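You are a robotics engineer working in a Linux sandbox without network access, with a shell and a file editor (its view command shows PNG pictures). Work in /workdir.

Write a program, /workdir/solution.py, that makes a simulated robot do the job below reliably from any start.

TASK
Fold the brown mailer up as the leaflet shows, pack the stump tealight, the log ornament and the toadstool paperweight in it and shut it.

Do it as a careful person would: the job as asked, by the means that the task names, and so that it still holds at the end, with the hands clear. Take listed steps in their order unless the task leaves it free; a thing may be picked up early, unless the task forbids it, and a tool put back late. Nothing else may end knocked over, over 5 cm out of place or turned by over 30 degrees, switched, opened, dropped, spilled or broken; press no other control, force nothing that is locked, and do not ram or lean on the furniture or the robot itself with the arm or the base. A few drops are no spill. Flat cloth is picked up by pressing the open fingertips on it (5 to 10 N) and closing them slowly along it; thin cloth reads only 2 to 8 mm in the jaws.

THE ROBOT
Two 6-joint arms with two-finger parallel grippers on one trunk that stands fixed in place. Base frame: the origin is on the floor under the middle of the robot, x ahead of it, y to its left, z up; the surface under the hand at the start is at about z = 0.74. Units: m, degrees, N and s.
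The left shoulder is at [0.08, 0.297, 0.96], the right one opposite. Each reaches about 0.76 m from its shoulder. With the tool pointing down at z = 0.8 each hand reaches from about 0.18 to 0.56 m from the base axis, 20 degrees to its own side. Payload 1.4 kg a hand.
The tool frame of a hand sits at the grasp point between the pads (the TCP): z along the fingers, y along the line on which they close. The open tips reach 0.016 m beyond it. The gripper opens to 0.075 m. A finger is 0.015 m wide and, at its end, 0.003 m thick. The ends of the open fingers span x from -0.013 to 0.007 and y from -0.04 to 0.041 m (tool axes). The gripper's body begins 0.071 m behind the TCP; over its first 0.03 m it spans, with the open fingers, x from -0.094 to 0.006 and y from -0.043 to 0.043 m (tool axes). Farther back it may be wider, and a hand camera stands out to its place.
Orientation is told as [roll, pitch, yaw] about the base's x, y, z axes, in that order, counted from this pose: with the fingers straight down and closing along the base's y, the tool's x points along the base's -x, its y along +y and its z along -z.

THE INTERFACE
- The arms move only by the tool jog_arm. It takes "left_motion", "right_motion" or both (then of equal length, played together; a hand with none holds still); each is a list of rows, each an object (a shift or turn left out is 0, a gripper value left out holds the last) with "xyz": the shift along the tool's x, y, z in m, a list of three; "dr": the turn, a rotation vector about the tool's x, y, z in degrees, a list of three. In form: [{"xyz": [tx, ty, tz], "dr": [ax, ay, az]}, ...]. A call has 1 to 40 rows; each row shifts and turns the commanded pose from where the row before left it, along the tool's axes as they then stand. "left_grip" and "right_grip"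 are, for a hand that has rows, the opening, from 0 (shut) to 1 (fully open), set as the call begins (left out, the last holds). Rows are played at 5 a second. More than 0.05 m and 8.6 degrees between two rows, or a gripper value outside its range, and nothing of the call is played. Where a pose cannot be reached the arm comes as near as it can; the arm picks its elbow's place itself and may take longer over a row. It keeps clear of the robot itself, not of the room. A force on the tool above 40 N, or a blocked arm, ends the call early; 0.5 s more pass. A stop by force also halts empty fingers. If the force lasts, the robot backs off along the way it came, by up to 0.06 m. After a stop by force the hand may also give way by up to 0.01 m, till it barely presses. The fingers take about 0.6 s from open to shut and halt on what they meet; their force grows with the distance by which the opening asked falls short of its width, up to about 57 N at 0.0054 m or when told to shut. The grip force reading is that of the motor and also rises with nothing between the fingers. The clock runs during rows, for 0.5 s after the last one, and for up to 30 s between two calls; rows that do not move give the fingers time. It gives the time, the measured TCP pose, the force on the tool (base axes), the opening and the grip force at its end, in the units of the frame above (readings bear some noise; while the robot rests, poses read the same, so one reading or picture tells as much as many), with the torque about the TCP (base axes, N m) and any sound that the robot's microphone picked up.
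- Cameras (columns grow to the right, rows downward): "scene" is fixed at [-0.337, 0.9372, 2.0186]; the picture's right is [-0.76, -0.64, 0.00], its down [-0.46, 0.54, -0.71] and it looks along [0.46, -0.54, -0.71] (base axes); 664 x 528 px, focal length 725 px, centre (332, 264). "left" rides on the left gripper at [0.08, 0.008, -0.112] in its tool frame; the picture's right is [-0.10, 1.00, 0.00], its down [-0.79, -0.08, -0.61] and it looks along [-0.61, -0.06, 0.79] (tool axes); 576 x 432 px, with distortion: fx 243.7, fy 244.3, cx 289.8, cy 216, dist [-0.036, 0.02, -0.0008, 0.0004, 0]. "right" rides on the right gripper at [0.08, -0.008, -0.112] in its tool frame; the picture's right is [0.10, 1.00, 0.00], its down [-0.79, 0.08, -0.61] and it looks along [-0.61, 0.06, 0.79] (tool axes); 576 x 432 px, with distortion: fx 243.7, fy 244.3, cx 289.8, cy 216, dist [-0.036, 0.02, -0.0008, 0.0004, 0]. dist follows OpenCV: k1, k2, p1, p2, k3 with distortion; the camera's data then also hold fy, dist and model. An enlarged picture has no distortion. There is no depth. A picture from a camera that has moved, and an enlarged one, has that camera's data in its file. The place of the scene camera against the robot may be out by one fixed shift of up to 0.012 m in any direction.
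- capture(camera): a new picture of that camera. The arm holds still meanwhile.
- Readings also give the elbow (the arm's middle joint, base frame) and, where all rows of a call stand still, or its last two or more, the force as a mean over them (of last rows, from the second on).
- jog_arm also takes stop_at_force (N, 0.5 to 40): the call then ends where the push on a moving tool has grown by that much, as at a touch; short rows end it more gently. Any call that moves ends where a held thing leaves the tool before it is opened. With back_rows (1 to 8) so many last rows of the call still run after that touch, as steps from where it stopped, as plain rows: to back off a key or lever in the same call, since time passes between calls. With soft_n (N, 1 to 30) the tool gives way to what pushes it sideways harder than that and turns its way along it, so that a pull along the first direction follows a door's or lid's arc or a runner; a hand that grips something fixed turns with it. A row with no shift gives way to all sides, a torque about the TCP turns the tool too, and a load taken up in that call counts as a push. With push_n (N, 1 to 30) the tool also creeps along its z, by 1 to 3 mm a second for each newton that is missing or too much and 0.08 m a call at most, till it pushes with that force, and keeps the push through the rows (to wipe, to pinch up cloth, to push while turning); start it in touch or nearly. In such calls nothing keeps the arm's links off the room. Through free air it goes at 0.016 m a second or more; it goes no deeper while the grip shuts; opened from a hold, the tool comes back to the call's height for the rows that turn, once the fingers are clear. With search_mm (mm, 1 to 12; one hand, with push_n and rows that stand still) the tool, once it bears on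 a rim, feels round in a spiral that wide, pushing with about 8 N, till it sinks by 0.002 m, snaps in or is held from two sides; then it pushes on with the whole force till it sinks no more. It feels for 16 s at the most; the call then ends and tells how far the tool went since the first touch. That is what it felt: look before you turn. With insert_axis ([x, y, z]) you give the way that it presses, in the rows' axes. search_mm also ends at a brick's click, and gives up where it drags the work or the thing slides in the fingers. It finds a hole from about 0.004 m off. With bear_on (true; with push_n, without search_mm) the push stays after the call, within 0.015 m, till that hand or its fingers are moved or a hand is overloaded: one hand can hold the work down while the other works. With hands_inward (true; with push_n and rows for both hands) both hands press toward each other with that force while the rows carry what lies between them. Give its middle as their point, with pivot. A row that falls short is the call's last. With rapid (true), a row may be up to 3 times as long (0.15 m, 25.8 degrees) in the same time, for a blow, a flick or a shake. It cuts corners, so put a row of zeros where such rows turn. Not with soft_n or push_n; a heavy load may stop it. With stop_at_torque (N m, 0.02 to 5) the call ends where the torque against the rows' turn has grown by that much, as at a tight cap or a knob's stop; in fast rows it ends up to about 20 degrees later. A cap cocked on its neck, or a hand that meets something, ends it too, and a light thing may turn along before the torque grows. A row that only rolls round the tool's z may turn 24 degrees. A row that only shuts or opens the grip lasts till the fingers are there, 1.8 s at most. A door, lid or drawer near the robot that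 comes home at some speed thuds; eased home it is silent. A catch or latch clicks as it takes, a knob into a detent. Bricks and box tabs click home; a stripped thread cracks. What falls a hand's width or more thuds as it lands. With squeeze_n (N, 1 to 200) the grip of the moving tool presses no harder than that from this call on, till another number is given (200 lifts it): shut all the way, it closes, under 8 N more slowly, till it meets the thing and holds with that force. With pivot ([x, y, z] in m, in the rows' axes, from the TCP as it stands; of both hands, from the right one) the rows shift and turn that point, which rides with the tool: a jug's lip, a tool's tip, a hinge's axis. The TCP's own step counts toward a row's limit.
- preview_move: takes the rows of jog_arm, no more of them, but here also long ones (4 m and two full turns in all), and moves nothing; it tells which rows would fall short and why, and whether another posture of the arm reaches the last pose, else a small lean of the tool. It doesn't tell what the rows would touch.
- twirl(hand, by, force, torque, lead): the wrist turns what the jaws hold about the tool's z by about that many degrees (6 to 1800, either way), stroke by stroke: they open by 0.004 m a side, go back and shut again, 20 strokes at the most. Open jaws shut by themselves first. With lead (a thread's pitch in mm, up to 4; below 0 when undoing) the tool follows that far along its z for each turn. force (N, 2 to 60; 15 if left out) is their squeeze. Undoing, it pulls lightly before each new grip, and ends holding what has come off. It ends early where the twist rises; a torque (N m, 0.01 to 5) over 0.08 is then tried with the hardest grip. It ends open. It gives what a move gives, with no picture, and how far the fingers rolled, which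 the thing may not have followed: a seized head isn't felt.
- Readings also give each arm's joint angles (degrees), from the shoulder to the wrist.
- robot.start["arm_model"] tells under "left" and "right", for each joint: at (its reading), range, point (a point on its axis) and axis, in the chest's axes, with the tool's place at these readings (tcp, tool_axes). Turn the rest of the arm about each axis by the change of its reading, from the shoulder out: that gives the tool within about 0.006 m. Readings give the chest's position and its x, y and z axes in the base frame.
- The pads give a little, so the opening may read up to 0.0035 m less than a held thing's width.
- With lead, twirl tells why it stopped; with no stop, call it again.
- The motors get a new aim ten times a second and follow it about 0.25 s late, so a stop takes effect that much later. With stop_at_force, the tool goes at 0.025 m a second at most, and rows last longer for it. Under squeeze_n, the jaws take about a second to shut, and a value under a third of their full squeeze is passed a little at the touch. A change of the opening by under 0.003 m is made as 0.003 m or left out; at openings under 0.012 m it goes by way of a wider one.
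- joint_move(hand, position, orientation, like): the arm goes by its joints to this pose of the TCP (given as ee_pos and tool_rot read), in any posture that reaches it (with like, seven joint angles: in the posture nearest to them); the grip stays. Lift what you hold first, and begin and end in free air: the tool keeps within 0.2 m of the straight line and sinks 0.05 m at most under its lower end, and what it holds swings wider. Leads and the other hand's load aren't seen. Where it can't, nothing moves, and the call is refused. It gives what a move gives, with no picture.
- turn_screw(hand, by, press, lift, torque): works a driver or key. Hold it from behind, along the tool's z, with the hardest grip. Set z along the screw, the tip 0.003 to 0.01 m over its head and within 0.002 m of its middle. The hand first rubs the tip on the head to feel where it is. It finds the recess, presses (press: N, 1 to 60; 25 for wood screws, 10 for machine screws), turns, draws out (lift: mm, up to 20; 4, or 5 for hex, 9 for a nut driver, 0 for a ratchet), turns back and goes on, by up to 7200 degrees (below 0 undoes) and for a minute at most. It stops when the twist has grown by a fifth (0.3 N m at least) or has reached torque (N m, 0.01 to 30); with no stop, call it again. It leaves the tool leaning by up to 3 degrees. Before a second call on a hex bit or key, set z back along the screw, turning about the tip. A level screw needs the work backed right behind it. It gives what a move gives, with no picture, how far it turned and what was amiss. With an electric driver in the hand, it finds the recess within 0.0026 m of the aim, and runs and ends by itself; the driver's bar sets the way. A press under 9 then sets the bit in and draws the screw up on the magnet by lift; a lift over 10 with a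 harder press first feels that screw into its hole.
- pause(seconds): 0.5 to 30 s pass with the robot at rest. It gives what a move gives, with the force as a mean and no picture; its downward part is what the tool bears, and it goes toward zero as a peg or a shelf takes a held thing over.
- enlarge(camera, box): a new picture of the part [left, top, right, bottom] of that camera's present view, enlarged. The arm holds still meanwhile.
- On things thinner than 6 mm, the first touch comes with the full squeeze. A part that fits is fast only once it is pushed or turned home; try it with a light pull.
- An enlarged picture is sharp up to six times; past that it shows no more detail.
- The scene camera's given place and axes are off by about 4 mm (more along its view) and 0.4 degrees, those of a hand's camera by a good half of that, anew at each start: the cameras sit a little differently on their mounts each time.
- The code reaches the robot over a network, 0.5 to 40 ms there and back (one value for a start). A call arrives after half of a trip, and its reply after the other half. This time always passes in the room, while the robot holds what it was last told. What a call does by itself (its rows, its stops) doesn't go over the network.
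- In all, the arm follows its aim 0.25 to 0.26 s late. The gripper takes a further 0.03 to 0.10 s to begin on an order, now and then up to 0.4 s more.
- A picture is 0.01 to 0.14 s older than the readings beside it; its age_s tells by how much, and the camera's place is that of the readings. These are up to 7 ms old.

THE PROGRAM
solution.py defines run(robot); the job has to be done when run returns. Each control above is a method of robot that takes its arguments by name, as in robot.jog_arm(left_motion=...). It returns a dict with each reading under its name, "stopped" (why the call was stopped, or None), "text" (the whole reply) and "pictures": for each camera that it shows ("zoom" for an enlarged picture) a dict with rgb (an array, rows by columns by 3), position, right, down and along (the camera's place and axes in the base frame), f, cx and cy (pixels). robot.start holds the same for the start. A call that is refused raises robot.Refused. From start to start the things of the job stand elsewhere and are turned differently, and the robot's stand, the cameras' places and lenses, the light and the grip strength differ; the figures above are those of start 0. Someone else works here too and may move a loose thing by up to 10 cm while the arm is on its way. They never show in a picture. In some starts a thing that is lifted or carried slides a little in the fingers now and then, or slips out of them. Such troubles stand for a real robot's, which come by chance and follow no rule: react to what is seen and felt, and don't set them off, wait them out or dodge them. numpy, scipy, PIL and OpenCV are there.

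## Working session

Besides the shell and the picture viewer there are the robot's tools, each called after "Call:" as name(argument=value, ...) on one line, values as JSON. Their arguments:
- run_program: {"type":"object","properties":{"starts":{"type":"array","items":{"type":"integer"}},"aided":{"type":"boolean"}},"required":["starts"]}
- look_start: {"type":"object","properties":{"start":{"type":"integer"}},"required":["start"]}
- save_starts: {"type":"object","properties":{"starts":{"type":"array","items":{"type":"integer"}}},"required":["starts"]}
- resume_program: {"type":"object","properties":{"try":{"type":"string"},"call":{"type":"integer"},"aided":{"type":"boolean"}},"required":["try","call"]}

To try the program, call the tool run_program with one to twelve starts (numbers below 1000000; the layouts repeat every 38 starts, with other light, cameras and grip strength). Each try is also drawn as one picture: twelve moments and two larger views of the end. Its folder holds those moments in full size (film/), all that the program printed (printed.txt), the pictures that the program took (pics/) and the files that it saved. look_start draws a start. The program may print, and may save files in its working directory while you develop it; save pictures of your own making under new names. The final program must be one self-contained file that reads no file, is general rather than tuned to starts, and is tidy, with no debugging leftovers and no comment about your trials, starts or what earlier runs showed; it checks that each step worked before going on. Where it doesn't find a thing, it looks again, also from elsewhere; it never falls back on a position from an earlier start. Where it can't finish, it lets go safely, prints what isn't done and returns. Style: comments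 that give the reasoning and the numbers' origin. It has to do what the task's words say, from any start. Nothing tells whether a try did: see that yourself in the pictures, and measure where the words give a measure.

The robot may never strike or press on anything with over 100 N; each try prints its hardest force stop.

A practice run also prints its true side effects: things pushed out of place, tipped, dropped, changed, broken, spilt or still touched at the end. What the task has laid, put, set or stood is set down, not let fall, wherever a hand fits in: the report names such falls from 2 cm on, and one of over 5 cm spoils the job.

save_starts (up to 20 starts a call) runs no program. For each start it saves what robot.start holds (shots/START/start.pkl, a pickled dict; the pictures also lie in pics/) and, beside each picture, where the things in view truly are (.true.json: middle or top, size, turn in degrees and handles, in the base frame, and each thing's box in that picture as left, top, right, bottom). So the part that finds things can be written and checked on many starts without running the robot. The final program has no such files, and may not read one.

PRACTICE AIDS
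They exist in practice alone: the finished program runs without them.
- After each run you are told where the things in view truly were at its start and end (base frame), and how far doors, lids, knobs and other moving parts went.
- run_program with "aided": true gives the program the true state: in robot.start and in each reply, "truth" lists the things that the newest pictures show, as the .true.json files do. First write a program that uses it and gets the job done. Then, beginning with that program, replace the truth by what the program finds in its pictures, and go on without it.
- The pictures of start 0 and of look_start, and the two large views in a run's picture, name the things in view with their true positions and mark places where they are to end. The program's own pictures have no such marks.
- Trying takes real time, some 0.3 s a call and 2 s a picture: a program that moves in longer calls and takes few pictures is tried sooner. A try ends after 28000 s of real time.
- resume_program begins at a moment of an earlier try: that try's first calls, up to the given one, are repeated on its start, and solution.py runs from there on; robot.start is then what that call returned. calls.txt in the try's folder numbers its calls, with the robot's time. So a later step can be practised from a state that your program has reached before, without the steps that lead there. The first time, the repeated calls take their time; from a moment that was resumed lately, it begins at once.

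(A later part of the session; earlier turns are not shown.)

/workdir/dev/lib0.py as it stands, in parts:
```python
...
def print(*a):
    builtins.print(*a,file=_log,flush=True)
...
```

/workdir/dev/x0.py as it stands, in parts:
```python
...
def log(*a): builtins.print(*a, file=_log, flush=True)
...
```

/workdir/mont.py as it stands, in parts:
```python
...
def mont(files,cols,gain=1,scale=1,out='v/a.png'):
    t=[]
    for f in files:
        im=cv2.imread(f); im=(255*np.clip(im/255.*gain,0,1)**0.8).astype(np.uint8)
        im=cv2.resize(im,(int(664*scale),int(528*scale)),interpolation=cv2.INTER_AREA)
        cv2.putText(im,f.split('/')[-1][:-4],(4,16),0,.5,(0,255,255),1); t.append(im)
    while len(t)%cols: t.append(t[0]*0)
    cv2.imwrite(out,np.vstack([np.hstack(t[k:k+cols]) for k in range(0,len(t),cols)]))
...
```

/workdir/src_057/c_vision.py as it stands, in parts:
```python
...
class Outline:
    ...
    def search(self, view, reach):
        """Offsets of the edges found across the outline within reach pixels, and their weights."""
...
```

```bash
cd /workdir; cat src/a_geom.py; cat src/e_watch.py
```

```text
from contextlib import contextmanager, suppress
from functools import partial

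import cv2
import numpy as np
from scipy.ndimage import gaussian_filter1d, map_coordinates
from scipy.spatial import cKDTree

# Lengths are in mm and angles in degrees everywhere but at the robot's interface.

# ------------------------------------------------------------------ rotations

UP = np.array([0., 0., 1.])
DOWNWARD = np.diag([-1., 1., -1.])      # the tool's axes at roll = pitch = yaw = 0


def turn(vector):
    """Rotation matrix of a rotation vector."""
    return cv2.Rodrigues(np.radians(np.asarray(vector, float)))[0]


def turn_vector(R):
    return np.degrees(cv2.Rodrigues(np.ascontiguousarray(R))[0][:, 0])


def rx(angle):
    return turn((angle, 0, 0))


def ry(angle):
    return turn((0, angle, 0))


def rz(angle):
    return turn((0, 0, angle))


def cos(angle):
    return np.cos(np.radians(angle))


def sin(angle):
    return np.sin(np.radians(angle))


def wrap(angle):
    return (angle + 180) % 360 - 180


def unit(v):
    return v / np.linalg.norm(v, axis=-1, keepdims=True)


def cross(a, b):
    """np.cross for single vectors, without its overhead."""
    return np.array([a[1] * b[2] - a[2] * b[1], a[2] * b[0] - a[0] * b[2], a[0] * b[1] - a[1] * b[0]])


def attitude(yaw, lean=0, roll=0):
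    """Tool axes. The fingers' fins point toward yaw and the camera sits opposite; lean
    swings the tips toward yaw, roll swings them toward yaw + 90."""
    return rz(yaw) @ rx(roll) @ ry(-lean) @ DOWNWARD


def blend(a, b, share):
    """The pose that lies this share of the way from a to b."""
    return a[0] + share * (b[0] - a[0]), a[1] @ turn(share * turn_vector(a[1].T @ b[1]))


# ------------------------------------------------------------------- the arms

HANDS = ('left', 'right')
SIDE = {'left': 1, 'right': -1}
# Link sizes and joint ranges are those of robot.start["arm_model"], the ranges less 2 degrees.
# The elbow is also kept bent: near full stretch it cannot follow its command.
WRIST = np.array([-44., 0., -166.3])    # where the last two axes meet, in the tool frame
UPPER_ARM, FOREARM, WRIST_LINK = 264., 252.3, 74.
JOINT_RANGE = np.array([[-145, 145], [-88, 118], [25, 175], [-88, 88], [-88, 88], [-118, 118]])


def joints(hand, p, R):
    """Angles, points and axes of the six joints for a tool pose; None if it is out of reach."""
    wrist = p + R @ WRIST
    foot = np.array([60., 300. * SIDE[hand], 960.])
    swing = np.arctan2(wrist[1] - foot[1], wrist[0] - foot[0])
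    out = np.array([np.cos(swing), np.sin(swing), 0.])
    across = np.array([-out[1], out[0], 0.])
    z = R[:, 2]
    link_pitch = np.arctan2(z @ out, z[2]) % (2 * np.pi)
    link = np.sin(link_pitch) * out + np.cos(link_pitch) * UP
    fifth = cross(link, across)
    shoulder, fourth = foot + 20 * out, wrist - WRIST_LINK * link
    span = fourth - shoulder
    length = np.linalg.norm(span)
    cosine = (UPPER_ARM ** 2 + length ** 2 - FOREARM ** 2) / (2 * UPPER_ARM * length)
    if abs(cosine) > 1:
        return None
    upper_pitch = np.arctan2(span @ out, span[2]) - np.arccos(cosine)
    elbow = shoulder + UPPER_ARM * (np.sin(upper_pitch) * out + np.cos(upper_pitch) * UP)
    fore = fourth - elbow
    fore_pitch = np.arctan2(fore @ out, fore[2]) % (2 * np.pi) + np.radians(13.76)   # the forearm's crank
    spin = np.arctan2(-R[:, 0] @ cross(z, fifth), -R[:, 0] @ fifth)
    angles = np.degrees([swing, upper_pitch, fore_pitch - upper_pitch, link_pitch - fore_pitch,
                         np.arcsin(np.clip(z @ across, -1, 1)), spin])
    return (angles, np.array([foot, shoulder, elbow, fourth, wrist, wrist]),
            np.array([UP, across, across, across, fifth, z]))


def joint_margin(hand, p, R):
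    """Degrees left to the nearest joint limit."""
    solution = joints(hand, p, R)
    if solution is None:
        return -99.
    return np.minimum(solution[0] - JOINT_RANGE[:, 0], JOINT_RANGE[:, 1] - solution[0]).min()


def block(x0, x1, y0, y1, z0, z1):
    return np.array([[x, y, z] for x in (x0, x1) for y in (y0, y1) for z in (z0, z1)], float)


def fingers(opening):
    """The fingers and their carrier as convex pieces in the tool frame."""
    def cut(side, z, x0, x1, thickness):
        return [[x, side * (opening / 2 + y), z] for x in (x0, x1) for y in (0, thickness)]
    pieces = [block(-94, 6, -43, 43, -92, -68)]
    for s in (1, -1):
        pieces.append(np.array(cut(s, 16, -7, 5, 2.5) + cut(s, -10, -28, 6, 7) + cut(s, -42, -58, 6, 19), float))
        pieces.append(np.array(cut(s, -42, -58, 6, 19) + cut(s, -58, -96, 6, 19) + cut(s, -68, -96, 6, 19), float))
    return pieces


def hand_points(opening):
    """Points all over the hand, its camera and its wrist in the tool frame."""
    pieces = fingers(opening) + [block(68, 105, -22, 22, -140, -100), block(-74, -14, -30, 30, -200, -92)]
    return np.unique(np.concatenate([(piece[:, None] + piece[None]).reshape(-1, 3) / 2 for piece in pieces]), axis=0)


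def off_chest(points):
    """Distance to the slab that carries the arms, as the scene camera shows it."""
    return np.linalg.norm(np.maximum(abs(points - (55, 0, 835)) - (122, 440, 30), 0), axis=-1).min()


# ----------------------------------------------------------------- the mailer

# The blank, measured on enlarged pictures of it lying flat. Its frame has the origin on the
# table under the middle of the base, u along the base's length and v toward the lid.
TABLE = 740.
CARD = 3.


def cut_blank():
    """name: (parent panel, a point of the crease, its axis, outline), parents first."""
    def symmetric(half):
        return half + [(-u, v) for u, v in half][::-1]
    ear = [(89.8, 56.5), (137, 56.5), (141, 60.5), (141, 95.5), (116, 110.5), (89.8, 110.5)]
    wing = [(82.2, 116), (90, 116), (98, 119.5), (106, 125), (119, 139), (133, 160), (133, 194), (82.2, 211)]
    outer = [(93.3, -55.3), (152.3, -55.3), (152.3, 55.3), (93.3, 55.3)]
    top = [(152.3, -52), (159, -51.5), (159, 51.5), (152.3, 52)]
    inner = [(159, -51.5), (217.5, -48.8), (217.5, 48.8), (159, 51.5)]
    tuck = [(78, 218), (78, 249), (76.3, 257.4), (71.6, 264.6), (64.4, 269.3), (56, 271)]
    front = [(3.5, -103.5), (8, -107), (10, -113), (91.3, -113), (91.3, -54)]
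    # The base has no crease of its own; its angle tells how far it is tipped up about the back one.
    panels = {'base': (None, (0, 54), (-1, 0), symmetric([(93.3, -54), (93.3, 54)])),
              'front': ('base', (0, -54), (-1, 0), symmetric(front)),
              'back': ('base', (0, 54), (1, 0), symmetric([(91.3, 54), (91.3, 113)])),
              'lid': ('back', (0, 113), (1, 0), symmetric([(82.5, 113), (82.5, 218)])),
              'tuck': ('lid', (0, 218), (1, 0), symmetric(tuck))}
    for end, s in (('+', 1), ('-', -1)):
        for name, parent, crease, outline, flip in (
                ('front ear', 'front', 89.8, ear, -1), ('back ear', 'back', 89.8, ear, 1),
                ('wing', 'lid', 82.2, wing, 1), ('outer', 'base', 93.3, outer, 1),
                ('top', 'outer' + end, 152.3, top, 1), ('inner', 'top' + end, 159, inner, 1)):
            panels[name + end] = (parent, (s * crease, 0), (0, -s), [(s * u, flip * v) for u, v in outline][::s * flip])
    return {name: (parent, np.array([*point, 0.]), np.array([*axis, 0.]), np.array(outline, float))
            for name, (parent, point, axis, outline) in panels.items()}


PANELS = cut_blank()
CREASES = list(PANELS)
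SLOTS = [np.array([(u - 2.2, v - 11), (u - 2.2, v + 11), (u + 2.2, v + 11), (u + 2.2, v - 11)])
         for u in (-87.3, 87.3) for v in (-28.5, 28.5)]


def fold(angles):
    """Per panel the (R, t) that carries a point of the flat blank's mid-plane into the mailer's frame."""
    placed = {}
    for name, (parent, point, axis, _) in PANELS.items():
        (R, t), Q = placed.get(parent, (np.eye(3), UP * CARD / 2)), turn(axis * angles.get(name, 0))
        placed[name] = R @ Q, R @ (point - Q @ point) + t
    return placed


def within(outline, points):
    a, b = outline[None], np.roll(outline, -1, 0)[None]
    x, y = points[:, :1], points[:, 1:2]
    with np.errstate(divide='ignore', invalid='ignore'):
        left_of = x < a[..., 0] + (y - a[..., 1]) * (b[..., 0] - a[..., 0]) / (b[..., 1] - a[..., 1])
    return (((a[..., 1] > y) != (b[..., 1] > y)) & left_of).sum(1) % 2 == 1


def rim(outline, step=4.):
    """Points along an anticlockwise outline, and the outward normal at each."""
    points, normals = [], []
    for a, b in zip(outline, np.roll(outline, -1, 0)):
        count = max(1, round(np.linalg.norm(b - a) / step))
        points += [a + (b - a) * (i + .5) / count for i in range(count)]
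        normals += [unit(b - a) @ [[0, -1], [1, 0]]] * count
    return np.array(points), np.array(normals)


def cut_edges():
    """Per panel, points on its cut edges with their outward normals."""
    edges = {}
    for name, (*_, outline) in PANELS.items():
        points, normals = rim(outline)
        cut = ~np.any([within(other[3], points + .6 * normals) for other in PANELS.values()], 0)
        if name.startswith('inner'):        # the tabs stand out of this edge
            cut &= ~((abs(points[:, 0]) > 217) & (abs(abs(points[:, 1]) - 29) < 12))
        parts = [(points[cut], normals[cut])] + [rim(slot) for slot in SLOTS if name == 'base']
        edges[name] = tuple(np.pad(np.concatenate(part), ((0, 0), (0, 1))) for part in zip(*parts))
    return edges


def face_points(outline, step=10):
    """Points all over a panel."""
    grid = np.stack(np.meshgrid(*map(np.arange, outline.min(0), outline.max(0), (step, step))), -1).reshape(-1, 2)
    return np.pad(np.r_[rim(outline, step)[0], grid[within(outline, grid)]], ((0, 0), (0, 1)))


EDGES = cut_edges()
FACES = {name: face_points(outline) for name, (*_, outline) in PANELS.items()}


# ------------------------------------------------------------ the three things

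def rings(*sections):
    """Points round the z axis, for each (radius, height)."""
    return np.array([[r * cos(a), r * sin(a), z] for r, z in sections for a in range(0, 360, 20)])


# Convex shapes as measured in the pictures, standing on z = 0. The log lies along x.
LOG, STUMP, TOADSTOOL = 'log ornament', 'stump tealight', 'toadstool paperweight'
SHAPES = {LOG: rings((10.3, -35), (10.3, 35)) @ ry(90) + 10 * UP,
          STUMP: rings((25.5, 0), (23, 20)),
          TOADSTOOL: rings((20, 0), (23, 6), (19, 14), (9, 20))}


# --------------------------------------------------------------------- looking

# Hand poses as (x, y to the hand's own side, height, inward yaw, lean, inward roll).
# Round the blank, in attitudes like those of the work, to measure the arms' errors:
CALIBRATION = ((-40, 160, 130, 45, 0, 0), (30, 160, 70, 95, 0, -20), (-20, 140, 60, 80, 25, 15),
               (-50, 140, 70, 30, 25, -25), (-40, 90, 70, -15, 10, 25), (10, 130, 60, 5, -5, -5))
# High over the table's sides. Between them, these show it all to the hands' cameras and the scene camera:
LOOKOUTS = ((300, 400, 210, 20, 0, 0), (380, 340, 240, -25, 20, 0), (420, 270, 240, 25, 35, 0), (330, 290, 230, 70, 10, 0))


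class Watcher(Rig):
    """The robot with what it has seen of the table, the mailer and the three things."""

    def __init__(self, robot):
        super().__init__(robot)
        self.hues, self.things = {}, {}
        self.lost, self.packed = set(SHAPES), set()
        self.table = self.rear = None

    @property
    def mailer(self):
        return self.belief.x[self.belief.at['mailer']].copy()

    def angle(self, crease):
        return self.belief.x[self.belief.index(crease)]

    def expect(self, angles, spread=6):
        """Tell the belief how a move should have left these creases."""
        for crease, angle in angles.items():
            self.belief.reset(self.belief.index(crease), angle, spread)

    def go_to(self, hands, x, y, z, yaw, lean, roll, origin=(0, 0)):
        self.move({hand: [(np.r_[origin, TABLE] + (x, y * SIDE[hand], z), attitude(-yaw * SIDE[hand], lean, -roll * SIDE[hand]))]
                   for hand in hands}, grip={hand: 0 for hand in hands})

    def sight(self, view):
        return Sight(self.belief, view, self.hues[view.name], self.table)

    def calibrate(self):
        """Find the blank and measure the arms' errors on it."""
        for lookout in LOOKOUTS:
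            self.belief = belief = Belief()
            self.go_to(HANDS, *lookout)
            view = self.look('scene')
            (x, y, yaw), share = find_blank(belief, view)
            if share < .4:
                continue
            belief.reset(belief.at['mailer'], (x, y, wrap(yaw + 90) - 90), [12, 12, 2])
            self.observe(view)
            close = self.look('scene', self.scene_box(self.place((0, 70, 0)), 230))
            self.observe(close)
            hues = {'scene': [card_hue(belief, close)], 'left': [], 'right': []}
            origin = self.place((0, 50, 0))[:2].clip((390, -40), (420, 50))
            for pose in CALIBRATION:
                self.go_to(HANDS, *pose, origin)
                for hand in HANDS:
                    view = self.look(hand)
                    if self.observe(view) >= .45:
                        hues[hand].append(card_hue(belief, view))
            if all(len(hues[hand]) >= 4 for hand in HANDS):
                self.hues = {camera: np.median(values) for camera, values in hues.items()}
                return
        raise Failed('find the flat mailer')

    def explore(self):
        """Map the table and find the three things."""
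        views = []
        for lookout in LOOKOUTS[::-1]:
            self.go_to(HANDS, *lookout)
            views += [self.look(camera) for camera in ('scene', *HANDS)]
        self.table, self.rear = map_table([self.sight(view) for view in views], self.mailer)
        self.note_things(views)
        for name in SHAPES:
            if name not in self.things and not self.search(name):
                raise Failed('find the ' + name)

    def note_things(self, views):
        """Take each thing's place from the view that shows it best. A scrap of card may look like one,
        so a new place counts only once the old one was seen empty. Returns the names of those seen."""
        sights = [self.sight(view) for view in views]
        for name, place in self.things.items():
            core = laid((SHAPES[name] + 10 * UP) / 2, place)
            if min(sight.samples(core).mean() for sight in sights) < -.7:
                self.lost.add(name)
        outlines, best = card_outlines(self.mailer, self.belief.angles()), {}
        for sight in sights:
            for name, (quality, place) in find_things(sight, outlines).items():
                if name not in self.packed and quality > best.get(name, (0,))[0]:
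                    if name in self.lost or np.linalg.norm(place[:2] - self.things[name][:2]) < 25:
                        best[name] = quality, place
        self.things.update({name: place for name, (_, place) in best.items()})
        self.lost -= set(best)
        return list(best)

    def search(self, name):
        """Look for a thing all over the table. False if it is nowhere."""
        for lookout in LOOKOUTS:
            self.go_to(HANDS, *lookout)
            if name in self.note_things([self.look(camera) for camera in ('scene', *HANDS)]):
                return True
        return False

    def measure(self, *doubtful, hands=HANDS):
        """Update the mailer's place and creases from the scene camera and these hands' cameras. The
        doubtful creases may stand anyhow; those in a tuple have turned alike. Returns the views and
        the share of the mailer, as it is now believed to be, where they show card."""
        belief = self.belief
        views = [self.look('scene', self.scene_box(self.place((0, 40, 40)), 260))] + [self.look(hand) for hand in hands]
        sights = [self.sight(view) for view in views]
        areas = [sight.scale(self.place((0, 0, 0))) ** 2 for sight in sights]
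        terms, where = np.eye(len(belief.x)), belief.at['mailer']
        slides = terms[where] * [[1], [1], [.5]]
        groups = [[belief.index(crease) for crease in np.atleast_1d(group)] for group in doubtful]

        def cover(x):       # in mm2, less a toll on each crease that stands otherwise than expected
            outlines = card_outlines(x[where], belief.angles(x))
            toll = np.minimum(20 * abs(x - belief.x)[belief.at['creases']], 500).sum()
            return sum(sight.cover(outlines) * area for sight, area in zip(sights, areas)) - toll

        def fit(place):
            x = belief.x.copy()
            x[where] = place
            x = climb(cover, x, slides)
            for group in groups:
                least = -36 if 'ear' in CREASES[group[0] - belief.at['creases'].start] else 0
                x = max([x] + [np.where(terms[group].any(0), angle, x) for angle in range(least, 109, 9)], key=cover)
            return climb(cover, x, np.r_[slides, [terms[group].sum(0) for group in groups] or slides[:0]])

        x = fit(self.mailer)
        if on_card(sights, card_points(x[where], belief.angles(x))) < .93:
            x = max([x] + [fit(place) for place in likely_places(sights, self.mailer, belief.angles())], key=cover)
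        belief.reset(where, x[where], [4, 4, 1.5])
        for crease, angle in belief.angles().items():
            if abs(angle) > 3:          # a crease that was bent has some 20 degrees of play
                belief.loosen(belief.index(crease), 1.5)
        for group in groups:
            belief.reset(group, x[group], 6)
        for view in views:
            self.observe(view, need=.3)
        return views, on_card(sights, card_points(self.mailer, belief.angles()))
```

```bash
cd /workdir; sed -n 255,282p src/g_fold.py; cat S G; cat dev/x0.py; cat t9.py
```

```text
        self.move({hand: [hold(10)]}, step=20)
        self.move({hand: [self.at(hand, -12, 42, 100, 0, 30, 12), self.at(hand, -25, 170, 135, 0, 25, 15)]})

    def ear(self, hand, wall):
        """Sweep an ear round until it nearly lies on its wall."""
        crease, sign = wall + ' ear' + END[hand], 1 if wall == 'back' else -1
        # Yaw, lean and roll along the sweep that keep the fins off the walls.
        attitudes = {'back': ((0, 0, 0, 0, 0), (5, 5, 25, 40, 45), (45, 50, 45, 38, 33)),
                     'front': ((0, 0, -25, -30, -35), (5, 5, 0, -10, -15), (45, 50, 48, 45, 42))}[wall]

        def pose(angle, force=0, radius=40, above=0, lean=0, gap=6):
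            # The push also brings the wall more upright for a while.
            stand = min(90, self.angle(wall) + np.interp(angle, (0, 20, 70, 110), (0, 12, 8, 0)))

            def off_wall(out, up, inward):
                return np.array([sign * (up * cos(stand) - inward * sin(stand)), out, up * sin(stand) + inward * cos(stand)])
            push = off_wall(-sin(angle), 0, cos(angle))
            spot = (sign * 54, 89.8, CARD / 2 + above) + off_wall(radius * cos(angle), 17, radius * sin(angle)) - gap * push
            turned = [np.interp(angle, (0, 45, 90, 130, 165), values) for values in attitudes]
            return self.at(hand, *spot, *np.add(turned, (0, lean, 0)), force=force * push)
        start, gap = min(self.angle(crease), 0), 20 if wall == 'back' else 38
        self.move({hand: [pose(start, 0, 75, 70, 20 * (sign > 0), gap), pose(start, 0, 60, 25, 0, gap), pose(start, 0, 42, 10, 0, gap)]},
                  grip={hand: 0})
        self.move({hand: [pose(angle, 2.5) for angle in (start, 5, 20, 40, 60, 80)]}, step=12)
        # The back wall gives way by more than the front one, as its lid pulls it outward.
        self.move({hand: [pose(angle, 2.5) for angle in (100, 120, 140, 155, 165)] + [pose(172, 4)] * (sign > 0)}, step=12)
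        self.move({hand: [pose(angle) for angle in (140, 110, 80, 60)] + [pose(60, 0, 60, 60, 10, 25)]}, step=15)
        self.expect({crease: 86, wall: self.angle(wall) - 8})
#!/usr/bin/env python3
# usage: S RUN [starts] - compact summary of the logs
import sys,re,glob
run=sys.argv[1]
for d in ([ 'runs/%s_start%s'%(run,s) for s in sys.argv[2:]] or sorted(glob.glob('runs/%s_start*'%run))):
    out=[]; last=None; n=0
    for l in open(d+'/log.txt'):
        l=l.rstrip()
        if re.match(r'  \d|CAL|PLAN',l): continue
        if l.startswith('SEE'):
            m=re.search(r'card(\d+).*moved \((-?\d+),(-?\d+),(-?\d+)\)',l)
            if int(m[1])>=93 and abs(int(m[2]))+abs(int(m[3]))<25 and abs(int(m[4]))<10: continue
            t='see#%s:c%s(%s,%s,%s)'%(l.split()[1],*m.groups())
        elif l.startswith('TRY'):
            w=l.split()
            if w[-2]=='0': continue
            t='RETRY(%s %s#%s)'%(w[3],w[-2],w[-1])
        elif l.startswith('MARK'): t='['+l.split()[1]+'#'+l.split()[2]+']'
        elif l.endswith('heard: click, click'): t='CC'
        elif l.startswith(('PARK','PACK')): t=l.split()[0].lower()+':'+l.split()[1][:3]
        elif 'MARGIN' in l: t='margin(%s)'%' '.join(l.split()[1:4])
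        elif 'WITHDRAW' in l: t='WD(%s)'%','.join(x for x in re.findall(r"'(\w+):",l) if x not in('move','achieve','act','run'))
        elif 'leant' in l: t='leant#'+l.split()[1][1:]; 
        elif l.startswith('!! #'):
            t=l.split()[1]+':'+re.sub(r'; the commanded pose.*|\(the readings.*|, approached as far as the arm can| \(1 is at the shoulder\)|the ','',' '.join(l.split()[4:]))[:95]
        else: t=l[:200]
        k=re.sub(r'#\d+','',t)
        if k==last: n+=1; continue
        if n: out.append('x%d'%(n+1))
        n=0; last=k; out.append(t)
    s=' '.join(out)
    print(d[5:],s if len(s)<1100 else s[:850]+' ... '+s[-200:])
#!/bin/bash
# usage: G RUN_startS pattern lines [keep-regex]  - compact log excerpt without the side panels' angles
grep -m1 -A$3 "$2" runs/$1/log.txt | cut -c1-260 | sed -E 's/(fe|be|o|t|i)[+-]:-?[0-9]+ ?//g; s/^ +[0-9]+s //; s/F:(89|90|91) //; s/B:(89|90|91) //; s/w[+-]:9[3-6] //g; s/ \| / /; s/(crease_|lower_|front_)//'


# ---- development helpers
import builtins, pickle, time, sys, traceback
np.set_printoptions(precision=1, suppress=True, linewidth=200)
_log = open('log.txt', 'w')
_states = open('states.pkl', 'wb') if _log.name == 'log.txt' else None
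def log(*a): builtins.print(*a, file=_log, flush=True)
TN = {'front wall': 'front', 'back wall': 'back', 'lid': 'lid', 'tuck flap': 'tuck'}
for _a, _e in (('right', '+'), ('left', '-')):
    TN.update({_a + ' front ear': 'front ear' + _e, _a + ' back ear': 'back ear' + _e, _a + ' outer wall': 'outer' + _e, _a + ' wall top': 'top' + _e, _a + ' inner wall': 'inner' + _e, _a + ' wing': 'wing' + _e, _a + ' lid wing': 'wing' + _e})
def true_angles(r):
    d = {TN.get(t['name'][13:], t['name']): t['now'] for t in r.get('truth', []) if 'now' in t}
    m = true_mailer(r)
    return d if m is None else {**d, 'base': m[3]}
def true_mailer(r):
    for t in r.get('truth', []):
        if t['name'] == 'brown mailer': return np.array([t['centre'][0] * 1000, t['centre'][1] * 1000, t['yaw'], t['tilt']])
def true_things(r): return {t['name']: np.r_[np.array(t['centre']) * 1000, t['yaw'], t['tilt']] for t in r.get('truth', []) if t['name'] in SHAPES}
def abbr(k): return k.replace('front ear', 'fe').replace('back ear', 'be').replace('outer', 'o').replace('inner', 'i').replace('top', 't').replace('wing', 'w').replace('front', 'F').replace('back', 'B')
def short(d, lim=1.5): return ' '.join('%s%d' % (abbr(k) + ':', round(d[k])) for k in CREASES if k in d and abs(d[k]) > lim)
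def ints(a): return '-' if a is None else '(' + ','.join('%d' % round(k) for k in a) + ')'
STATE = None; UNTIL = None
class Spy:
    def __init__(s, robot): s.robot = robot; s.n = 0; s.start = s.last = robot.start; s.Refused = robot.Refused; s.angles = {}; s.things = {}
    def __getattr__(s, name):
        def call(**kw):
            r = getattr(s.robot, name)(**kw); s.n += 1; s.last = r; s.angles.update(true_angles(r)); s.things.update(true_things(r))
            odd = [l for l in r['text'].split('\n') if l and not l.startswith(('time', 'left_', 'right_', 'chest', 'stops so far', 'left joints allow', 'right joints allow'))]
            if odd and name not in ('capture', 'enlarge'): log('!! #%d' % s.n, name, len(kw.get('left_motion', kw.get('right_motion', ()))), ' | '.join(odd)[:300])
            return r
        return call
class Lab(Job):
    step = 0
    def __init__(s, robot):
        super().__init__(Spy(robot))
        if STATE: s.restore()
    def state(s):
        return pickle.dumps({**{k: v for k, v in s.__dict__.items() if k not in ('robot', 'reply', 'last_fit', 'belief')}, 'call': s.robot.n, 'belief': s.belief.__dict__, 'scene0': {**s.scene0, 'rgb': s.scene0['rgb'].shape}})
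    def mark(s, name):
        log('MARK', name, s.robot.n, '%.0fs' % s.reply['time']); open('mark_%s.pkl' % name, 'wb').write(s.state())
    def restore(s):
        import zlib, base64
        d = pickle.loads(zlib.decompress(base64.b64decode(STATE))); s.belief.__dict__.update(d.pop('belief')); s.robot.n = d.pop('call'); s.__dict__.update(d)
        s.scene0['rgb'] = np.zeros(s.scene0['rgb'], np.uint8)
    def move(s, paths, *a, **kw):
        f = sys._getframe(1)
        while f.f_code.co_name in ('steer', 'pinch', '<lambda>', 'brace'): f = f.f_back
        for h, w in paths.items():
            m = min(joint_margin(h, *p) for p in w)
            if m < 0: log('   MARGIN', f.f_code.co_name, h, round(m), [None if joints(h, *p) is None else ints(joints(h, *p)[0]) for p in w if joint_margin(h, *p) == m][:1])
        pickle.dump((s.robot.n, s.state()), _states); _states.flush()
        try: super().move(paths, *a, **kw)
        finally: s.say(f.f_code.co_name + ':%d' % s.robot.n, list(paths) or list(kw.get('grip', ())))
    def say(s, tag, hands=()):
        r = s.reply; o = ['  %.0fs' % r['time'], tag]; W, og = s.bench()
        for h in hands:
            m = np.array([1, SIDE[h], 1]); p, R = s.goal[h]
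            o += [h[0].upper(), ints(m * (W.T @ (p + R @ TIP - og))) + '>' + ints(s.spot(h)), 'F' + ints(-m * (W.T @ s.force(h))), 'w%.1f' % s.opening(h)]
        log(*o, '|', short(true_angles(r)), ints(true_mailer(r)), *[k[0] + ints(v) for k, v in true_things(r).items() if 'take' in tag or 'pack' in tag or 'park' in tag or 'set_down' in tag])
    def shot(s, u=0, v=0, z=20, radius=130):
        return s.look('scene', s.scene_box(s.place((u, v, z)), radius))
    def look(s, camera, box=None):
        v = super().look(camera, box); v.call = s.robot.n
        pickle.dump(dict(view={**{k: x for k, x in v.__dict__.items() if k not in ('warmth', 'hue')}, 'rgb': cv2.imencode('.png', v.rgb)[1]}, state=s.state(), angles=dict(s.robot.angles), things=dict(s.robot.things),
                         reply={k: x for k, x in s.robot.last.items() if k != 'pictures'}), open('view%03d.pkl' % s.robot.n, 'wb'))
        return v
    def observe(s, view, *a, **kw):
        sh = super().observe(view, *a, **kw); s.shares = getattr(s, 'shares', '')[-80:] + ' %.2f' % sh
        return sh
    def calibrate(s):
        super().calibrate(); log('CAL', s.shares, ints(s.mailer), ints(true_mailer(s.robot.start)), s.hues)
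    def plan_stations(s):
        super().plan_stations(); log('PLAN', s.first, s.second, 'foot', s.rear_at(np.arange(-300, 301, 100)), 'table y', s.table[:, 1].min(), s.table[:, 1].max(), {k[0]: (ints(v), s.hand_for[k][0], ints(s.robot.things.get(k))) for k, v in s.things.items()})
    def measure(s, *d, **kw):
        s.shares = ''; m0 = s.mailer; n = s.robot.n + 1; views, share = super().measure(*d, **kw); tr = s.robot.angles; a = s.belief.angles()
        log('SEE', n, s.shares, 'card%d' % (100 * share), ints(s.mailer), 'moved', ints(s.mailer - m0), ' '.join('%s=%d/%s' % (abbr(k), round(a[k]), round(tr[k]) if k in tr else '?') for k in dict.fromkeys(k for g in d for k in np.atleast_1d(g))),
            '| err', short({k: v - tr[k] for k, v in a.items() if k in tr}, 5.5))
        return views, share
    def achieve(s, what, action, *a, **kw):
        def act(k): log('TRY', what, k, s.robot.n); action(k)
        super().achieve(what, act, *a, **kw)
    def withdraw(s): log('!! WITHDRAW', [f.name + ':%d' % f.lineno for f in traceback.extract_tb(sys.exc_info()[2])][-4:]); super().withdraw()
    def park(s, name, zone): log('PARK', name, ints(s.things[name])); super().park(name, zone)
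    def pack(s, name): log('PACK', name, ints(s.things[name])); super().pack(name)
    def search(s, name): log('!! SEARCH', name); return super().search(name)
def run(robot):
    s = Lab(robot)
    try:
        for k in range(s.step, len(s.STEPS)):
            s.step = k; s.mark(s.STEPS[k])
            if s.STEPS[k] == UNTIL: return
            getattr(s, s.STEPS[k])()
        s.shot(0, 0, 50, 120); log('DONE', s.robot.n, '%.0fs' % s.reply['time'], short(s.robot.angles))
    except Failed as e: s.withdraw(); log('FAILED', e); print('FAILED', e)
    except Exception: log('CRASH', traceback.format_exc()); print('CRASH')
exec(open('dry.py').read())
from multiprocessing import Pool
s=Dry(420,0,-90,{'back':91,'front':90,'lid':-1.5,**{k+e:90 for e in '+-' for k in('back ear','front ear','outer','top','inner')}})
P=panel_pieces(s.belief); P={k:v for k,v in P.items() if k in('front','back','lid','tuck','wing+','wing-','inner+','inner-','top+','top-')}
def clear(a,out,yaw,lean,roll,w,hand='left'):
    R=attitude(-yaw,lean,-roll); p,R=low_pose((420+a,out),R,w); p=p+3*UP
    if joint_margin(hand,p,R)<5: return -9,'j',''
    A=arm_pieces(hand,p,R,w); A={k:A[k] for k in('plate','tip+','root+','tip-','root-','j5','nub','motor','cam')}
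    return nearest(A,P)
def best(c):
    a,out=c; L=[]
    for yaw in range(-45,121,15):
        for lean in (10,18,25,32,40):
            for roll in (-14,-7,0,7,14):
                d=clear(a,out,yaw,lean,roll,54)
                if d[0]>1: L.append((round(d[0],1),yaw,lean,roll,d[1]+'/'+d[2]))
    return c,sorted(L)[::-1][:4]
if __name__=='__main__':
    print(clear(2,0,0,30,0,30),clear(1,44,90,18,0,56))
    with Pool(8) as p:
        for c,L in p.map(best,[(a,o) for o in(-44,-30,0,30,44,52) for a in(-15,0,12,22)]): print(c,L)
```

```bash
cd /workdir; sed -n 195,395p src/c_vision.py
```

```text
    c, R, _ = belief.camera(view, belief.x)
    local = (np.dstack([grid, np.full(grid.shape[:2], z)]) - c) @ R
    uv = view.pixels(local).astype(np.float32)
    return cv2.remap(image, uv[..., 0], uv[..., 1], cv2.INTER_LINEAR), view.shows(uv) & (local[..., 2] > 20)


def find_blank(belief, view):
    """The flat blank's (x, y, yaw) and the share of its outline that the view bears out."""
    cell, half = 4., 72
    grid = np.stack(np.meshgrid(np.arange(-100, 960, cell), np.arange(-640, 680, cell), indexing='ij'), -1)
    hue, seen = table_map(belief, view, view.hue, grid, TABLE + CARD)
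    points, normals = (np.concatenate([edges[k] for edges in EDGES.values()])[:, :2] for k in (0, 1))
    free = ~np.any([within(panel[3], points + 8 * normals) for panel in PANELS.values()], 0)
    points, normals = points[free][::2], normals[free][::2]
    # Contrast across the outline for 24 directions, so that trying a place is a sum of shifted maps.
    contrast = []
    for direction in range(0, 360, 15):
        dx, dy = round(2 * cos(direction)), round(2 * sin(direction))
        inner, outer = (np.roll(hue, (s * dx, s * dy), (0, 1)) for s in (1, -1))
        contrast.append(np.clip((inner - outer) / .6, -1, 1) * seen)
    rows, columns = hue.shape[0] - 2 * half, hue.shape[1] - 2 * half
    best = (-1, None)
    for yaw in range(-180, 180, 3):
        R = rz(yaw)[:2, :2]
        corners = np.round(points @ R.T / cell).astype(int) + half
        turned = normals @ R.T
        directions = np.round(np.degrees(np.arctan2(turned[:, 1], turned[:, 0])) / 15).astype(int) % 24
        score = sum(contrast[d][i:i + rows, j:j + columns] for (i, j), d in zip(corners.clip(0, 2 * half), directions))
        i, j = np.unravel_index(score.argmax(), score.shape)
        best = max(best, (score[i, j] / len(points), (*grid[i + half, j + half], yaw)))
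    return best[1], best[0]


# ----------------------------------------------------------------- silhouettes

CELL = 5.
GRID = np.stack(np.meshgrid(np.arange(100, 950, CELL), np.arange(-750, 750, CELL), indexing='ij'), -1)
HUE_STEP = .72      # from the table to the card; a colour cast shifts both alike


def disc(radius):
    cells = np.arange(-(radius // CELL), radius // CELL + 1) * CELL
    return (np.hypot(*np.meshgrid(cells, cells)) <= radius).astype(np.uint8)


def climb(score, x, steps):
    """The nearest maximum of score, by trying each of the steps either way, ever smaller."""
    best = score(x)
    for scale in (8, 4, 2, 1):
        for _ in range(12):
            before = best
            for step in np.r_[steps, -steps]:
                trial = score(x + scale * step)
                if trial > best:
                    best, x = trial, x + scale * step
            if best == before:
                break
    return x


def laid(points, place):
    """Points of a thing's own frame in the base frame, for the thing at (x, y, yaw) on the table."""
    return points @ rz(place[2]).T + (*place[:2], TABLE)


def card_outlines(place, angles):
    return [laid(PANELS[name][3] @ R[:, :2].T + t, place) for name, (R, t) in fold(angles).items()]


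def card_points(place, angles):
    return laid(np.concatenate([FACES[name] @ R.T + t for name, (R, t) in fold(angles).items()]), place)


class Sight:
    """A view read by regions. Unlike edges, these lead back from far off and tell a flap that
    stands from one that lies; so regions serve to find and to check, and edges to measure."""

    def __init__(self, belief, view, card_hue, table=None):
        self.view = view
        self.eye, self.axes, _ = belief.camera(view, belief.x)
        # The tone is 0 for the table and 1 for card. The grey robot and the white leaflet lie between
        # and count neither way; nor does what lies off the table, where floor and wall look like card.
        self.tone = 1 + (view.hue - card_hue) / HUE_STEP
        self.valid = view.hidden == 0
        if table is not None:
            self.valid &= self.mask([table]) > 0
        self.evidence = (np.interp(self.tone, (.2, .35, .5, .7), (-1, 0, 0, 1)) * self.valid).astype(np.float32)

    def pixels(self, points):
        return self.view.pixels((points - self.eye) @ self.axes)

    def mask(self, outlines, convex=False):
        mask = np.zeros_like(self.view.hidden)
        for outline in outlines:
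            corners = (16 * self.pixels(outline)).clip(-1e6, 1e6).astype(np.int32)
            cv2.fillPoly(mask, [cv2.convexHull(corners) if convex else corners], 1, shift=4)
        return mask

    def scale(self, point):
        """mm per pixel at a point."""
        return np.linalg.norm(point - self.eye) / self.view.focal[0]

    def cover(self, outlines, convex=False):
        """The pixels of card less those of table that the outlines cover."""
        mask = self.mask(outlines, convex)
        return cv2.mean(self.evidence, mask)[0] * cv2.countNonZero(mask)

    def samples(self, points):
        """The evidence at these points, 0 where they are not in view."""
        local = (points - self.eye) @ self.axes
        uv = self.view.pixels(local)
        return self.view.lookup(self.evidence, uv) * (self.view.shows(uv) & (local[..., 2] > 20))

    def on_grid(self, image, z=0):
        """An image as it falls on the cells of GRID at this height, and which cells it shows from above 25 degrees."""
        points = np.dstack([GRID, np.full(GRID.shape[:2], TABLE + z)])
        uv = self.pixels(points)
        seen = self.view.shows(uv) & ((points - self.eye) @ self.axes[:, 2] > 20) & (unit(self.eye - points)[..., 2] > sin(25))
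        return self.view.lookup(image, uv), seen


def card_hue(belief, view):
    """The card's hue in a view that the belief fits; the upper part, as an arm may cover some of it."""
    sight = Sight(belief, view, 0)
    card = sight.mask(card_outlines(belief.x[belief.at['mailer']], belief.angles())) > 0
    return np.percentile(view.hue[card & sight.valid], 70) - .01


def on_card(sights, points):
    """The share of card, as against table, that the views show at points (..., n, 3)."""
    evidence = np.concatenate([sight.samples(points) for sight in sights], -1)
    return evidence.clip(0).sum(-1) / (abs(evidence).sum(-1) + 1)


def likely_places(sights, place, angles):
    """Places within 160 mm and 96 degrees of place where the mailer best falls on card, in all views at once."""
    points = card_points(np.zeros(3), angles)[::9] - TABLE * UP
    shifts = np.stack(np.meshgrid(*[np.arange(-160, 161, 16)] * 2, 0), -1).reshape(-1, 1, 3)
    options = []
    for yaw in place[2] + np.arange(-96, 97, 8):
        score = sum(sight.samples(laid(points, (*place[:2], yaw)) + shifts).sum(1) for sight in sights)
        options.append((score.max(), *(place[:2] + shifts[score.argmax(), 0, :2]), yaw))
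    return np.array(sorted(options)[-4:])[:, 1:]


def map_table(sights, place):
    """From views of the blank at place: the table top's outline, and for each y of GRID the x at which
    the free top ends, at the leaflet's foot or else at the wall."""
    bare = np.zeros(GRID.shape[:2], np.uint8)
    for sight in sights:
        tone, seen = sight.on_grid(sight.tone)
        bare |= seen & (tone < .2)
    bare = cv2.morphologyEx(bare, cv2.MORPH_OPEN, disc(10))
    blank = np.zeros_like(bare)
    for outline in card_outlines(place, {}):
        cv2.fillPoly(blank, [np.round((outline[:, :2] - GRID[0, 0]) / CELL)[:, ::-1].astype(np.int32)], 1)
    # Close the holes that the blank and the things leave; other blue things in the room stay apart.
    labels = cv2.connectedComponents(cv2.morphologyEx(bare | blank, cv2.MORPH_CLOSE, disc(45), borderValue=0))[1]
    top = labels == np.median(labels[blank > 0])
    corners = cv2.convexHull(GRID[top & (bare > 0)].astype(np.float32))[:, 0]
    outline = np.pad(rim(corners.astype(float), 20)[0], ((0, 0), (0, 1)), constant_values=TABLE)
    return outline, np.where(~top & (GRID[..., 0] > 520), GRID[..., 0], GRID[-1, 0, 0]).min(0)


def find_things(sight, mailer):
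    """name: (quality, (x, y, yaw)) for the things that a view shows on the table beside the mailer's outlines."""
    view = sight.view
    known = sight.valid & (cv2.dilate(sight.mask(mailer), np.ones((7, 7))) == 0)
    sight.evidence = sight.evidence * known
    # Each thing fills a disc of 8 mm radius, and none reaches a ring of 50 mm.
    evidence, seen = sight.on_grid(sight.evidence, 10)
    core, around = (cv2.filter2D(evidence * seen, -1, kernel / kernel.sum()) for kernel in (disc(8), disc(55) - np.pad(disc(45), 2)))
    promise = np.where((core > .5) & (around < -.3), core - around, 0)
    found = {}
    for _ in range(8):
        if promise.max() == 0:
            break
        spot = GRID[np.unravel_index(promise.argmax(), promise.shape)]
        promise[np.linalg.norm(GRID - spot, axis=-1) < 40] = 0
        fits = {name: fit_thing(sight, known, name, spot) for name in SHAPES}
        name = max(fits, key=lambda name: fits[name][0])
        if name != LOG and fits[name][0] > 0:       # the two round ones differ by their colour
            inside = sight.mask([laid(SHAPES[name], fits[name][1])], True) > 0
            name = TOADSTOOL if np.median(view.redness()[inside]) > .35 else STUMP
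        if fits[name][0] > found.get(name, (.55,))[0]:
            found[name] = fits[name]
    return found


def fit_thing(sight, known, name, spot):
    """How well a thing's silhouette stands out from the table near spot (1 at best), and its place."""
    def cover(place):
        return sight.cover([laid(SHAPES[name], place)], True)
    place = max((np.r_[spot, yaw] for yaw in range(0, 180 if name == LOG else 1, 20)), key=cover)
    place = climb(cover, place, np.diag([.8, .8, 1.5])[:3 if name == LOG else 2])
    inside = sight.mask([laid(SHAPES[name], place)], True)
    width = 2 * round(8 / sight.scale(np.r_[spot, TABLE])) + 1
    border = (cv2.dilate(inside, np.ones((width, width))) > inside) & known
    if sight.view.shows(sight.pixels(laid(SHAPES[name], place))).mean() < .8 or not border.any():
        return 0, place
    return (sight.evidence[inside > 0].mean() - sight.evidence[border].mean()) / 2, place
```

```bash
cd /workdir; for r in 057_start22 057_start8 057_start10 057_start29 057_start7; do echo $r; grep -n -E "set_down|PACK|PARK" runs/$r/log.txt | awk '{print $1,$2,$3,$4}' | tr '\n' ' ' | cut -c1-700; echo; done; ls runs/057_start22 | head -20; ls runs/057_start22/pics | tail -42 | grep png | tr '\n' ' '; cat mont.py
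```

```text
057_start22
17:PARK log ornament (455,279,69) 25: 46s set_down:52 L 26: 47s set_down:53 L 27: 48s set_down:54 L 28: 49s set_down:55 L 29: 51s set_down:56 L 32:PARK stump tealight (334,226,0) 39: 70s set_down:68 L 40: 70s set_down:69 L 41: 71s set_down:70 L 42: 72s set_down:71 L 43: 73s set_down:72 L 44: 75s set_down:73 L 253:PACK log ornament (423,340,69) 263: 493s set_down:308 L 264: 494s set_down:309 L 265: 496s set_down:310 L 266: 497s set_down:311 L 270:PACK stump tealight (524,315,0) 287: 521s set_down:332 L 289: 522s set_down:333 L 291: 523s set_down:334 L 293: 524s set_down:335 L 294: 525s set_down:336 L 295: 526s set_down:337 L 299:PACK toadstool paperweight (612,-297,0) 314: 551s set_down:356 R

057_start8
17:PARK toadstool paperweight (341,-296,0) 25: 42s set_down:52 R 26: 43s set_down:53 R 27: 44s set_down:54 R 28: 45s set_down:55 R 29: 47s set_down:56 R 293:PARK log ornament (246,290,57) 301: 512s set_down:361 L 302: 513s set_down:362 L 303: 514s set_down:363 L 304: 514s set_down:364 L 305: 516s set_down:365 L 306: 517s set_down:366 L 309:PACK log ornament (280,280,88) 320: 540s set_down:382 L 321: 541s set_down:383 L 322: 542s set_down:384 L 323: 543s set_down:385 L 324: 545s set_down:386 L 328:PACK stump tealight (317,386,0) 343: 571s set_down:405 L 345: 572s set_down:406 L 347: 572s set_down:407 L 349: 573s set_down:408 L 350: 575s set_down:409 L 351: 576s set_down:410 L 355:PACK toadsto

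057_start10
17:PARK toadstool paperweight (470,-330,0) 25: 43s set_down:52 R 26: 43s set_down:53 R 27: 44s set_down:54 R 28: 45s set_down:55 R 29: 46s set_down:56 R 30: 48s set_down:57 R 234:PARK log ornament (624,297,78) 243: 440s set_down:284 L 244: 441s set_down:285 L 245: 443s set_down:286 L 246: 444s set_down:287 L 249:PACK log ornament (518,319,76) 261: 469s set_down:304 L 262: 470s set_down:305 L 263: 471s set_down:306 L 264: 472s set_down:307 L 265: 473s set_down:308 L 266: 474s set_down:309 L 270:PACK stump tealight (449,403,0) 285: 497s set_down:328 L 287: 498s set_down:329 L 289: 498s set_down:330 L 291: 499s set_down:331 L 293: 501s set_down:332 L 294: 502s set_down:333 L 298:PACK toadstool 

057_start29
19:PARK stump tealight (535,194,0) 27: 49s set_down:56 L 28: 50s set_down:57 L 29: 51s set_down:58 L 30: 52s set_down:59 L 31: 53s set_down:60 L 32: 54s set_down:61 L 234:PACK log ornament (510,330,44) 246: 449s set_down:289 L 247: 450s set_down:290 L 248: 450s set_down:291 L 249: 452s set_down:292 L 250: 453s set_down:293 L 254:PACK stump tealight (422,381,0) 270: 476s set_down:312 L 272: 477s set_down:313 L 274: 478s set_down:314 L 276: 478s set_down:315 L 278: 480s set_down:316 L 279: 481s set_down:317 L 283:PACK toadstool paperweight (592,-318,0) 298: 504s set_down:336 R 300: 505s set_down:337 R 302: 506s set_down:338 R 304: 506s set_down:339 R 306: 508s set_down:340 R 308: 509s set_down

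057_start7
17:PARK toadstool paperweight (305,-103,0) 24: 43s set_down:51 R 25: 44s set_down:52 R 26: 45s set_down:53 R 27: 46s set_down:54 R 28: 48s set_down:55 R 261:PACK log ornament (378,453,23) 271: 481s set_down:320 L 272: 482s set_down:321 L 273: 482s set_down:322 L 274: 483s set_down:323 L 275: 484s set_down:324 L 276: 486s set_down:325 L 280:PACK stump tealight (492,324,0) 297:PACK stump tealight (446,376,0) 312: 533s set_down:366 L 314: 534s set_down:367 L 316: 534s set_down:368 L 318: 535s set_down:369 L 320: 536s set_down:370 L 321: 538s set_down:371 L 325:PACK toadstool paperweight (342,-359,0) 341: 563s set_down:390 R 343: 564s set_down:391 R 345: 565s set_down:392 R 347: 566s set_down:39

calls.txt
film
film.png
log.txt
mark_all_ears.pkl
mark_contents.pkl
mark_inner_walls.pkl
mark_lid.pkl
mark_outer_walls.pkl
mark_set_up.pkl
mark_walls.pkl
mark_wings.pkl
pics
printed.txt
solution.py
states.pkl
view004.pkl
view005.pkl
view007.pkl
view008.pkl
382_zoom.png 383_left.png 384_right.png 386_right.png 404_right.png 407_zoom.png 408_left.png 409_right.png 437_zoom.png 438_left.png 439_right.png 463_zoom.png 464_left.png 465_right.png 492_zoom.png 493_left.png 494_right.png 533_zoom.png 534_left.png 535_right.png 536_zoom.png import sys,cv2,numpy as np,glob
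# usage: mont.py run cols gain scale pics...
def mont(files,cols,gain=1,scale=1,out='v/a.png'):
    t=[]
    for f in files:
        im=cv2.imread(f); im=(255*np.clip(im/255.*gain,0,1)**0.8).astype(np.uint8)
        im=cv2.resize(im,(int(664*scale),int(528*scale)),interpolation=cv2.INTER_AREA)
        cv2.putText(im,f.split('/')[-1][:-4],(4,16),0,.5,(0,255,255),1); t.append(im)
    while len(t)%cols: t.append(t[0]*0)
    cv2.imwrite(out,np.vstack([np.hstack(t[k:k+cols]) for k in range(0,len(t),cols)]))
if __name__=='__main__':
    run=sorted(glob.glob('runs/*'))[-1] if sys.argv[1]=='last' else glob.glob('runs/'+sys.argv[1]+'*')[0]
    fs=[]
    for p in sys.argv[5:]: fs+=sorted(f for f in glob.glob(run+'/'+(p if '/' in p else 'pics/'+p)+'*.png') if '/000_' not in f or p.startswith('000'))
    mont(fs,int(sys.argv[2]),float(sys.argv[3]),float(sys.argv[4]))
```

```bash
cd /workdir; python3 - <<'E'
import glob,re,os
from mont import mont
fs=[]
for r in ('057_start22','057_start8','057_start29'):
    L=open('runs/%s/log.txt'%r).read().split('\n')
    packs=[i for i,l in enumerate(L) if l.startswith('PACK')]
    for i in packs:
        sd=[]
        for l in L[i+1:]:
            if l.startswith('SEE'): break
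            m=re.search(r'set_down:(\d+)',l)
            if m: sd.append(int(m[1]))
        if sd:
            f=glob.glob('runs/%s/pics/%03d_*.png'%(r,sd[-1]+1)); fs+=f
print(fs); mont(fs,3,1.2,.7)
E
sed -n 1,60p src/c_vision.py
```

```text
['runs/057_start22/pics/338_left.png', 'runs/057_start8/pics/411_zoom.png', 'runs/057_start8/pics/434_zoom.png']


# -------------------------------------------------------------------- pictures

class View:
    """One picture with its camera's data."""

    def __init__(self, name, picture, reply):
        self.name, self.rgb = name, picture['rgb']
        self.height, self.width = self.rgb.shape[:2]
        self.focal = np.array([picture['f'], picture.get('fy', picture['f'])])
        self.centre = np.array([picture['cx'], picture['cy']])
        self.distortion = picture.get('dist', (0, 0, 0, 0))
        self.position = np.array(picture['position']) * 1000
        U, _, V = np.linalg.svd(np.stack([picture['right'], picture['down'], picture['along']], 1))
        self.axes = U @ V
        # Card is brown. Red less blue is linear in the light, so it places an edge without bias;
        # their ratio ignores shadows, so it tells regions apart.
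        colour = self.rgb.astype(np.float32)
        self.warmth = colour[..., 0] - colour[..., 2]
        smooth = cv2.GaussianBlur(colour, (0, 0), 1.5) + 4
        self.hue = np.log(smooth[..., 0] / smooth[..., 2])
        self.hidden = np.zeros((self.height, self.width), np.uint8)
        for hand in HANDS:
            p, R = tool_reading(reply, hand)
            for piece in fingers(reply[hand + '_width'] * 1000):
                self.hide(piece @ R.T + p, 4 if hand == name else 12)
            arm = joints(hand, p, R)
            if hand == name:
                self.tool = p, R
            elif arm is not None:
                links = np.r_[arm[1][1:5], [p + R @ (-44, 0, -110), p + R @ (80, 0, -125)]]
                for ball in np.linspace(links[:-1], links[1:], 10).reshape(-1, 1, 3):
                    self.hide(ball, 35)

    def redness(self):
        """About 0 for card, wood and grey, and well above for the toadstool's cap."""
        colour = np.log(cv2.GaussianBlur(self.rgb.astype(np.float32), (0, 0), 1) + 4)
        return colour[..., 0] + colour[..., 2] - 2 * colour[..., 1]

    def pixels(self, local):
        """Pixels of points given in the camera's axes."""
        depth = np.maximum(local[..., 2], 10)
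        x, y = local[..., 0] / depth, local[..., 1] / depth
        k1, k2, p1, p2 = self.distortion[:4]
        r2 = np.minimum(x * x + y * y, 4)
        gain = 1 + k1 * r2 + k2 * r2 * r2
        bent = [x * gain + 2 * p1 * x * y + p2 * (r2 + 2 * x * x), y * gain + p1 * (r2 + 2 * y * y) + 2 * p2 * x * y]
        return np.stack(bent, -1) * self.focal + self.centre

    def hide(self, piece, margin):
        """Mark the pixels that a convex piece covers, widened by a margin in mm."""
        local = (piece - self.position) @ self.axes
        if local[:, 2].max() > 10:
            hull = cv2.convexHull(self.pixels(local).clip(-9000, 9000).astype(np.int32))
            cv2.fillConvexPoly(self.hidden, hull, 1)
            cv2.polylines(self.hidden, [np.r_[hull, hull]], True, 1, 1 + int(2 * margin * self.focal[0] / max(local[:, 2].max(), 100)))

    def shows(self, uv):
        """Which pixels lie in the picture and are not covered by the robot."""
```

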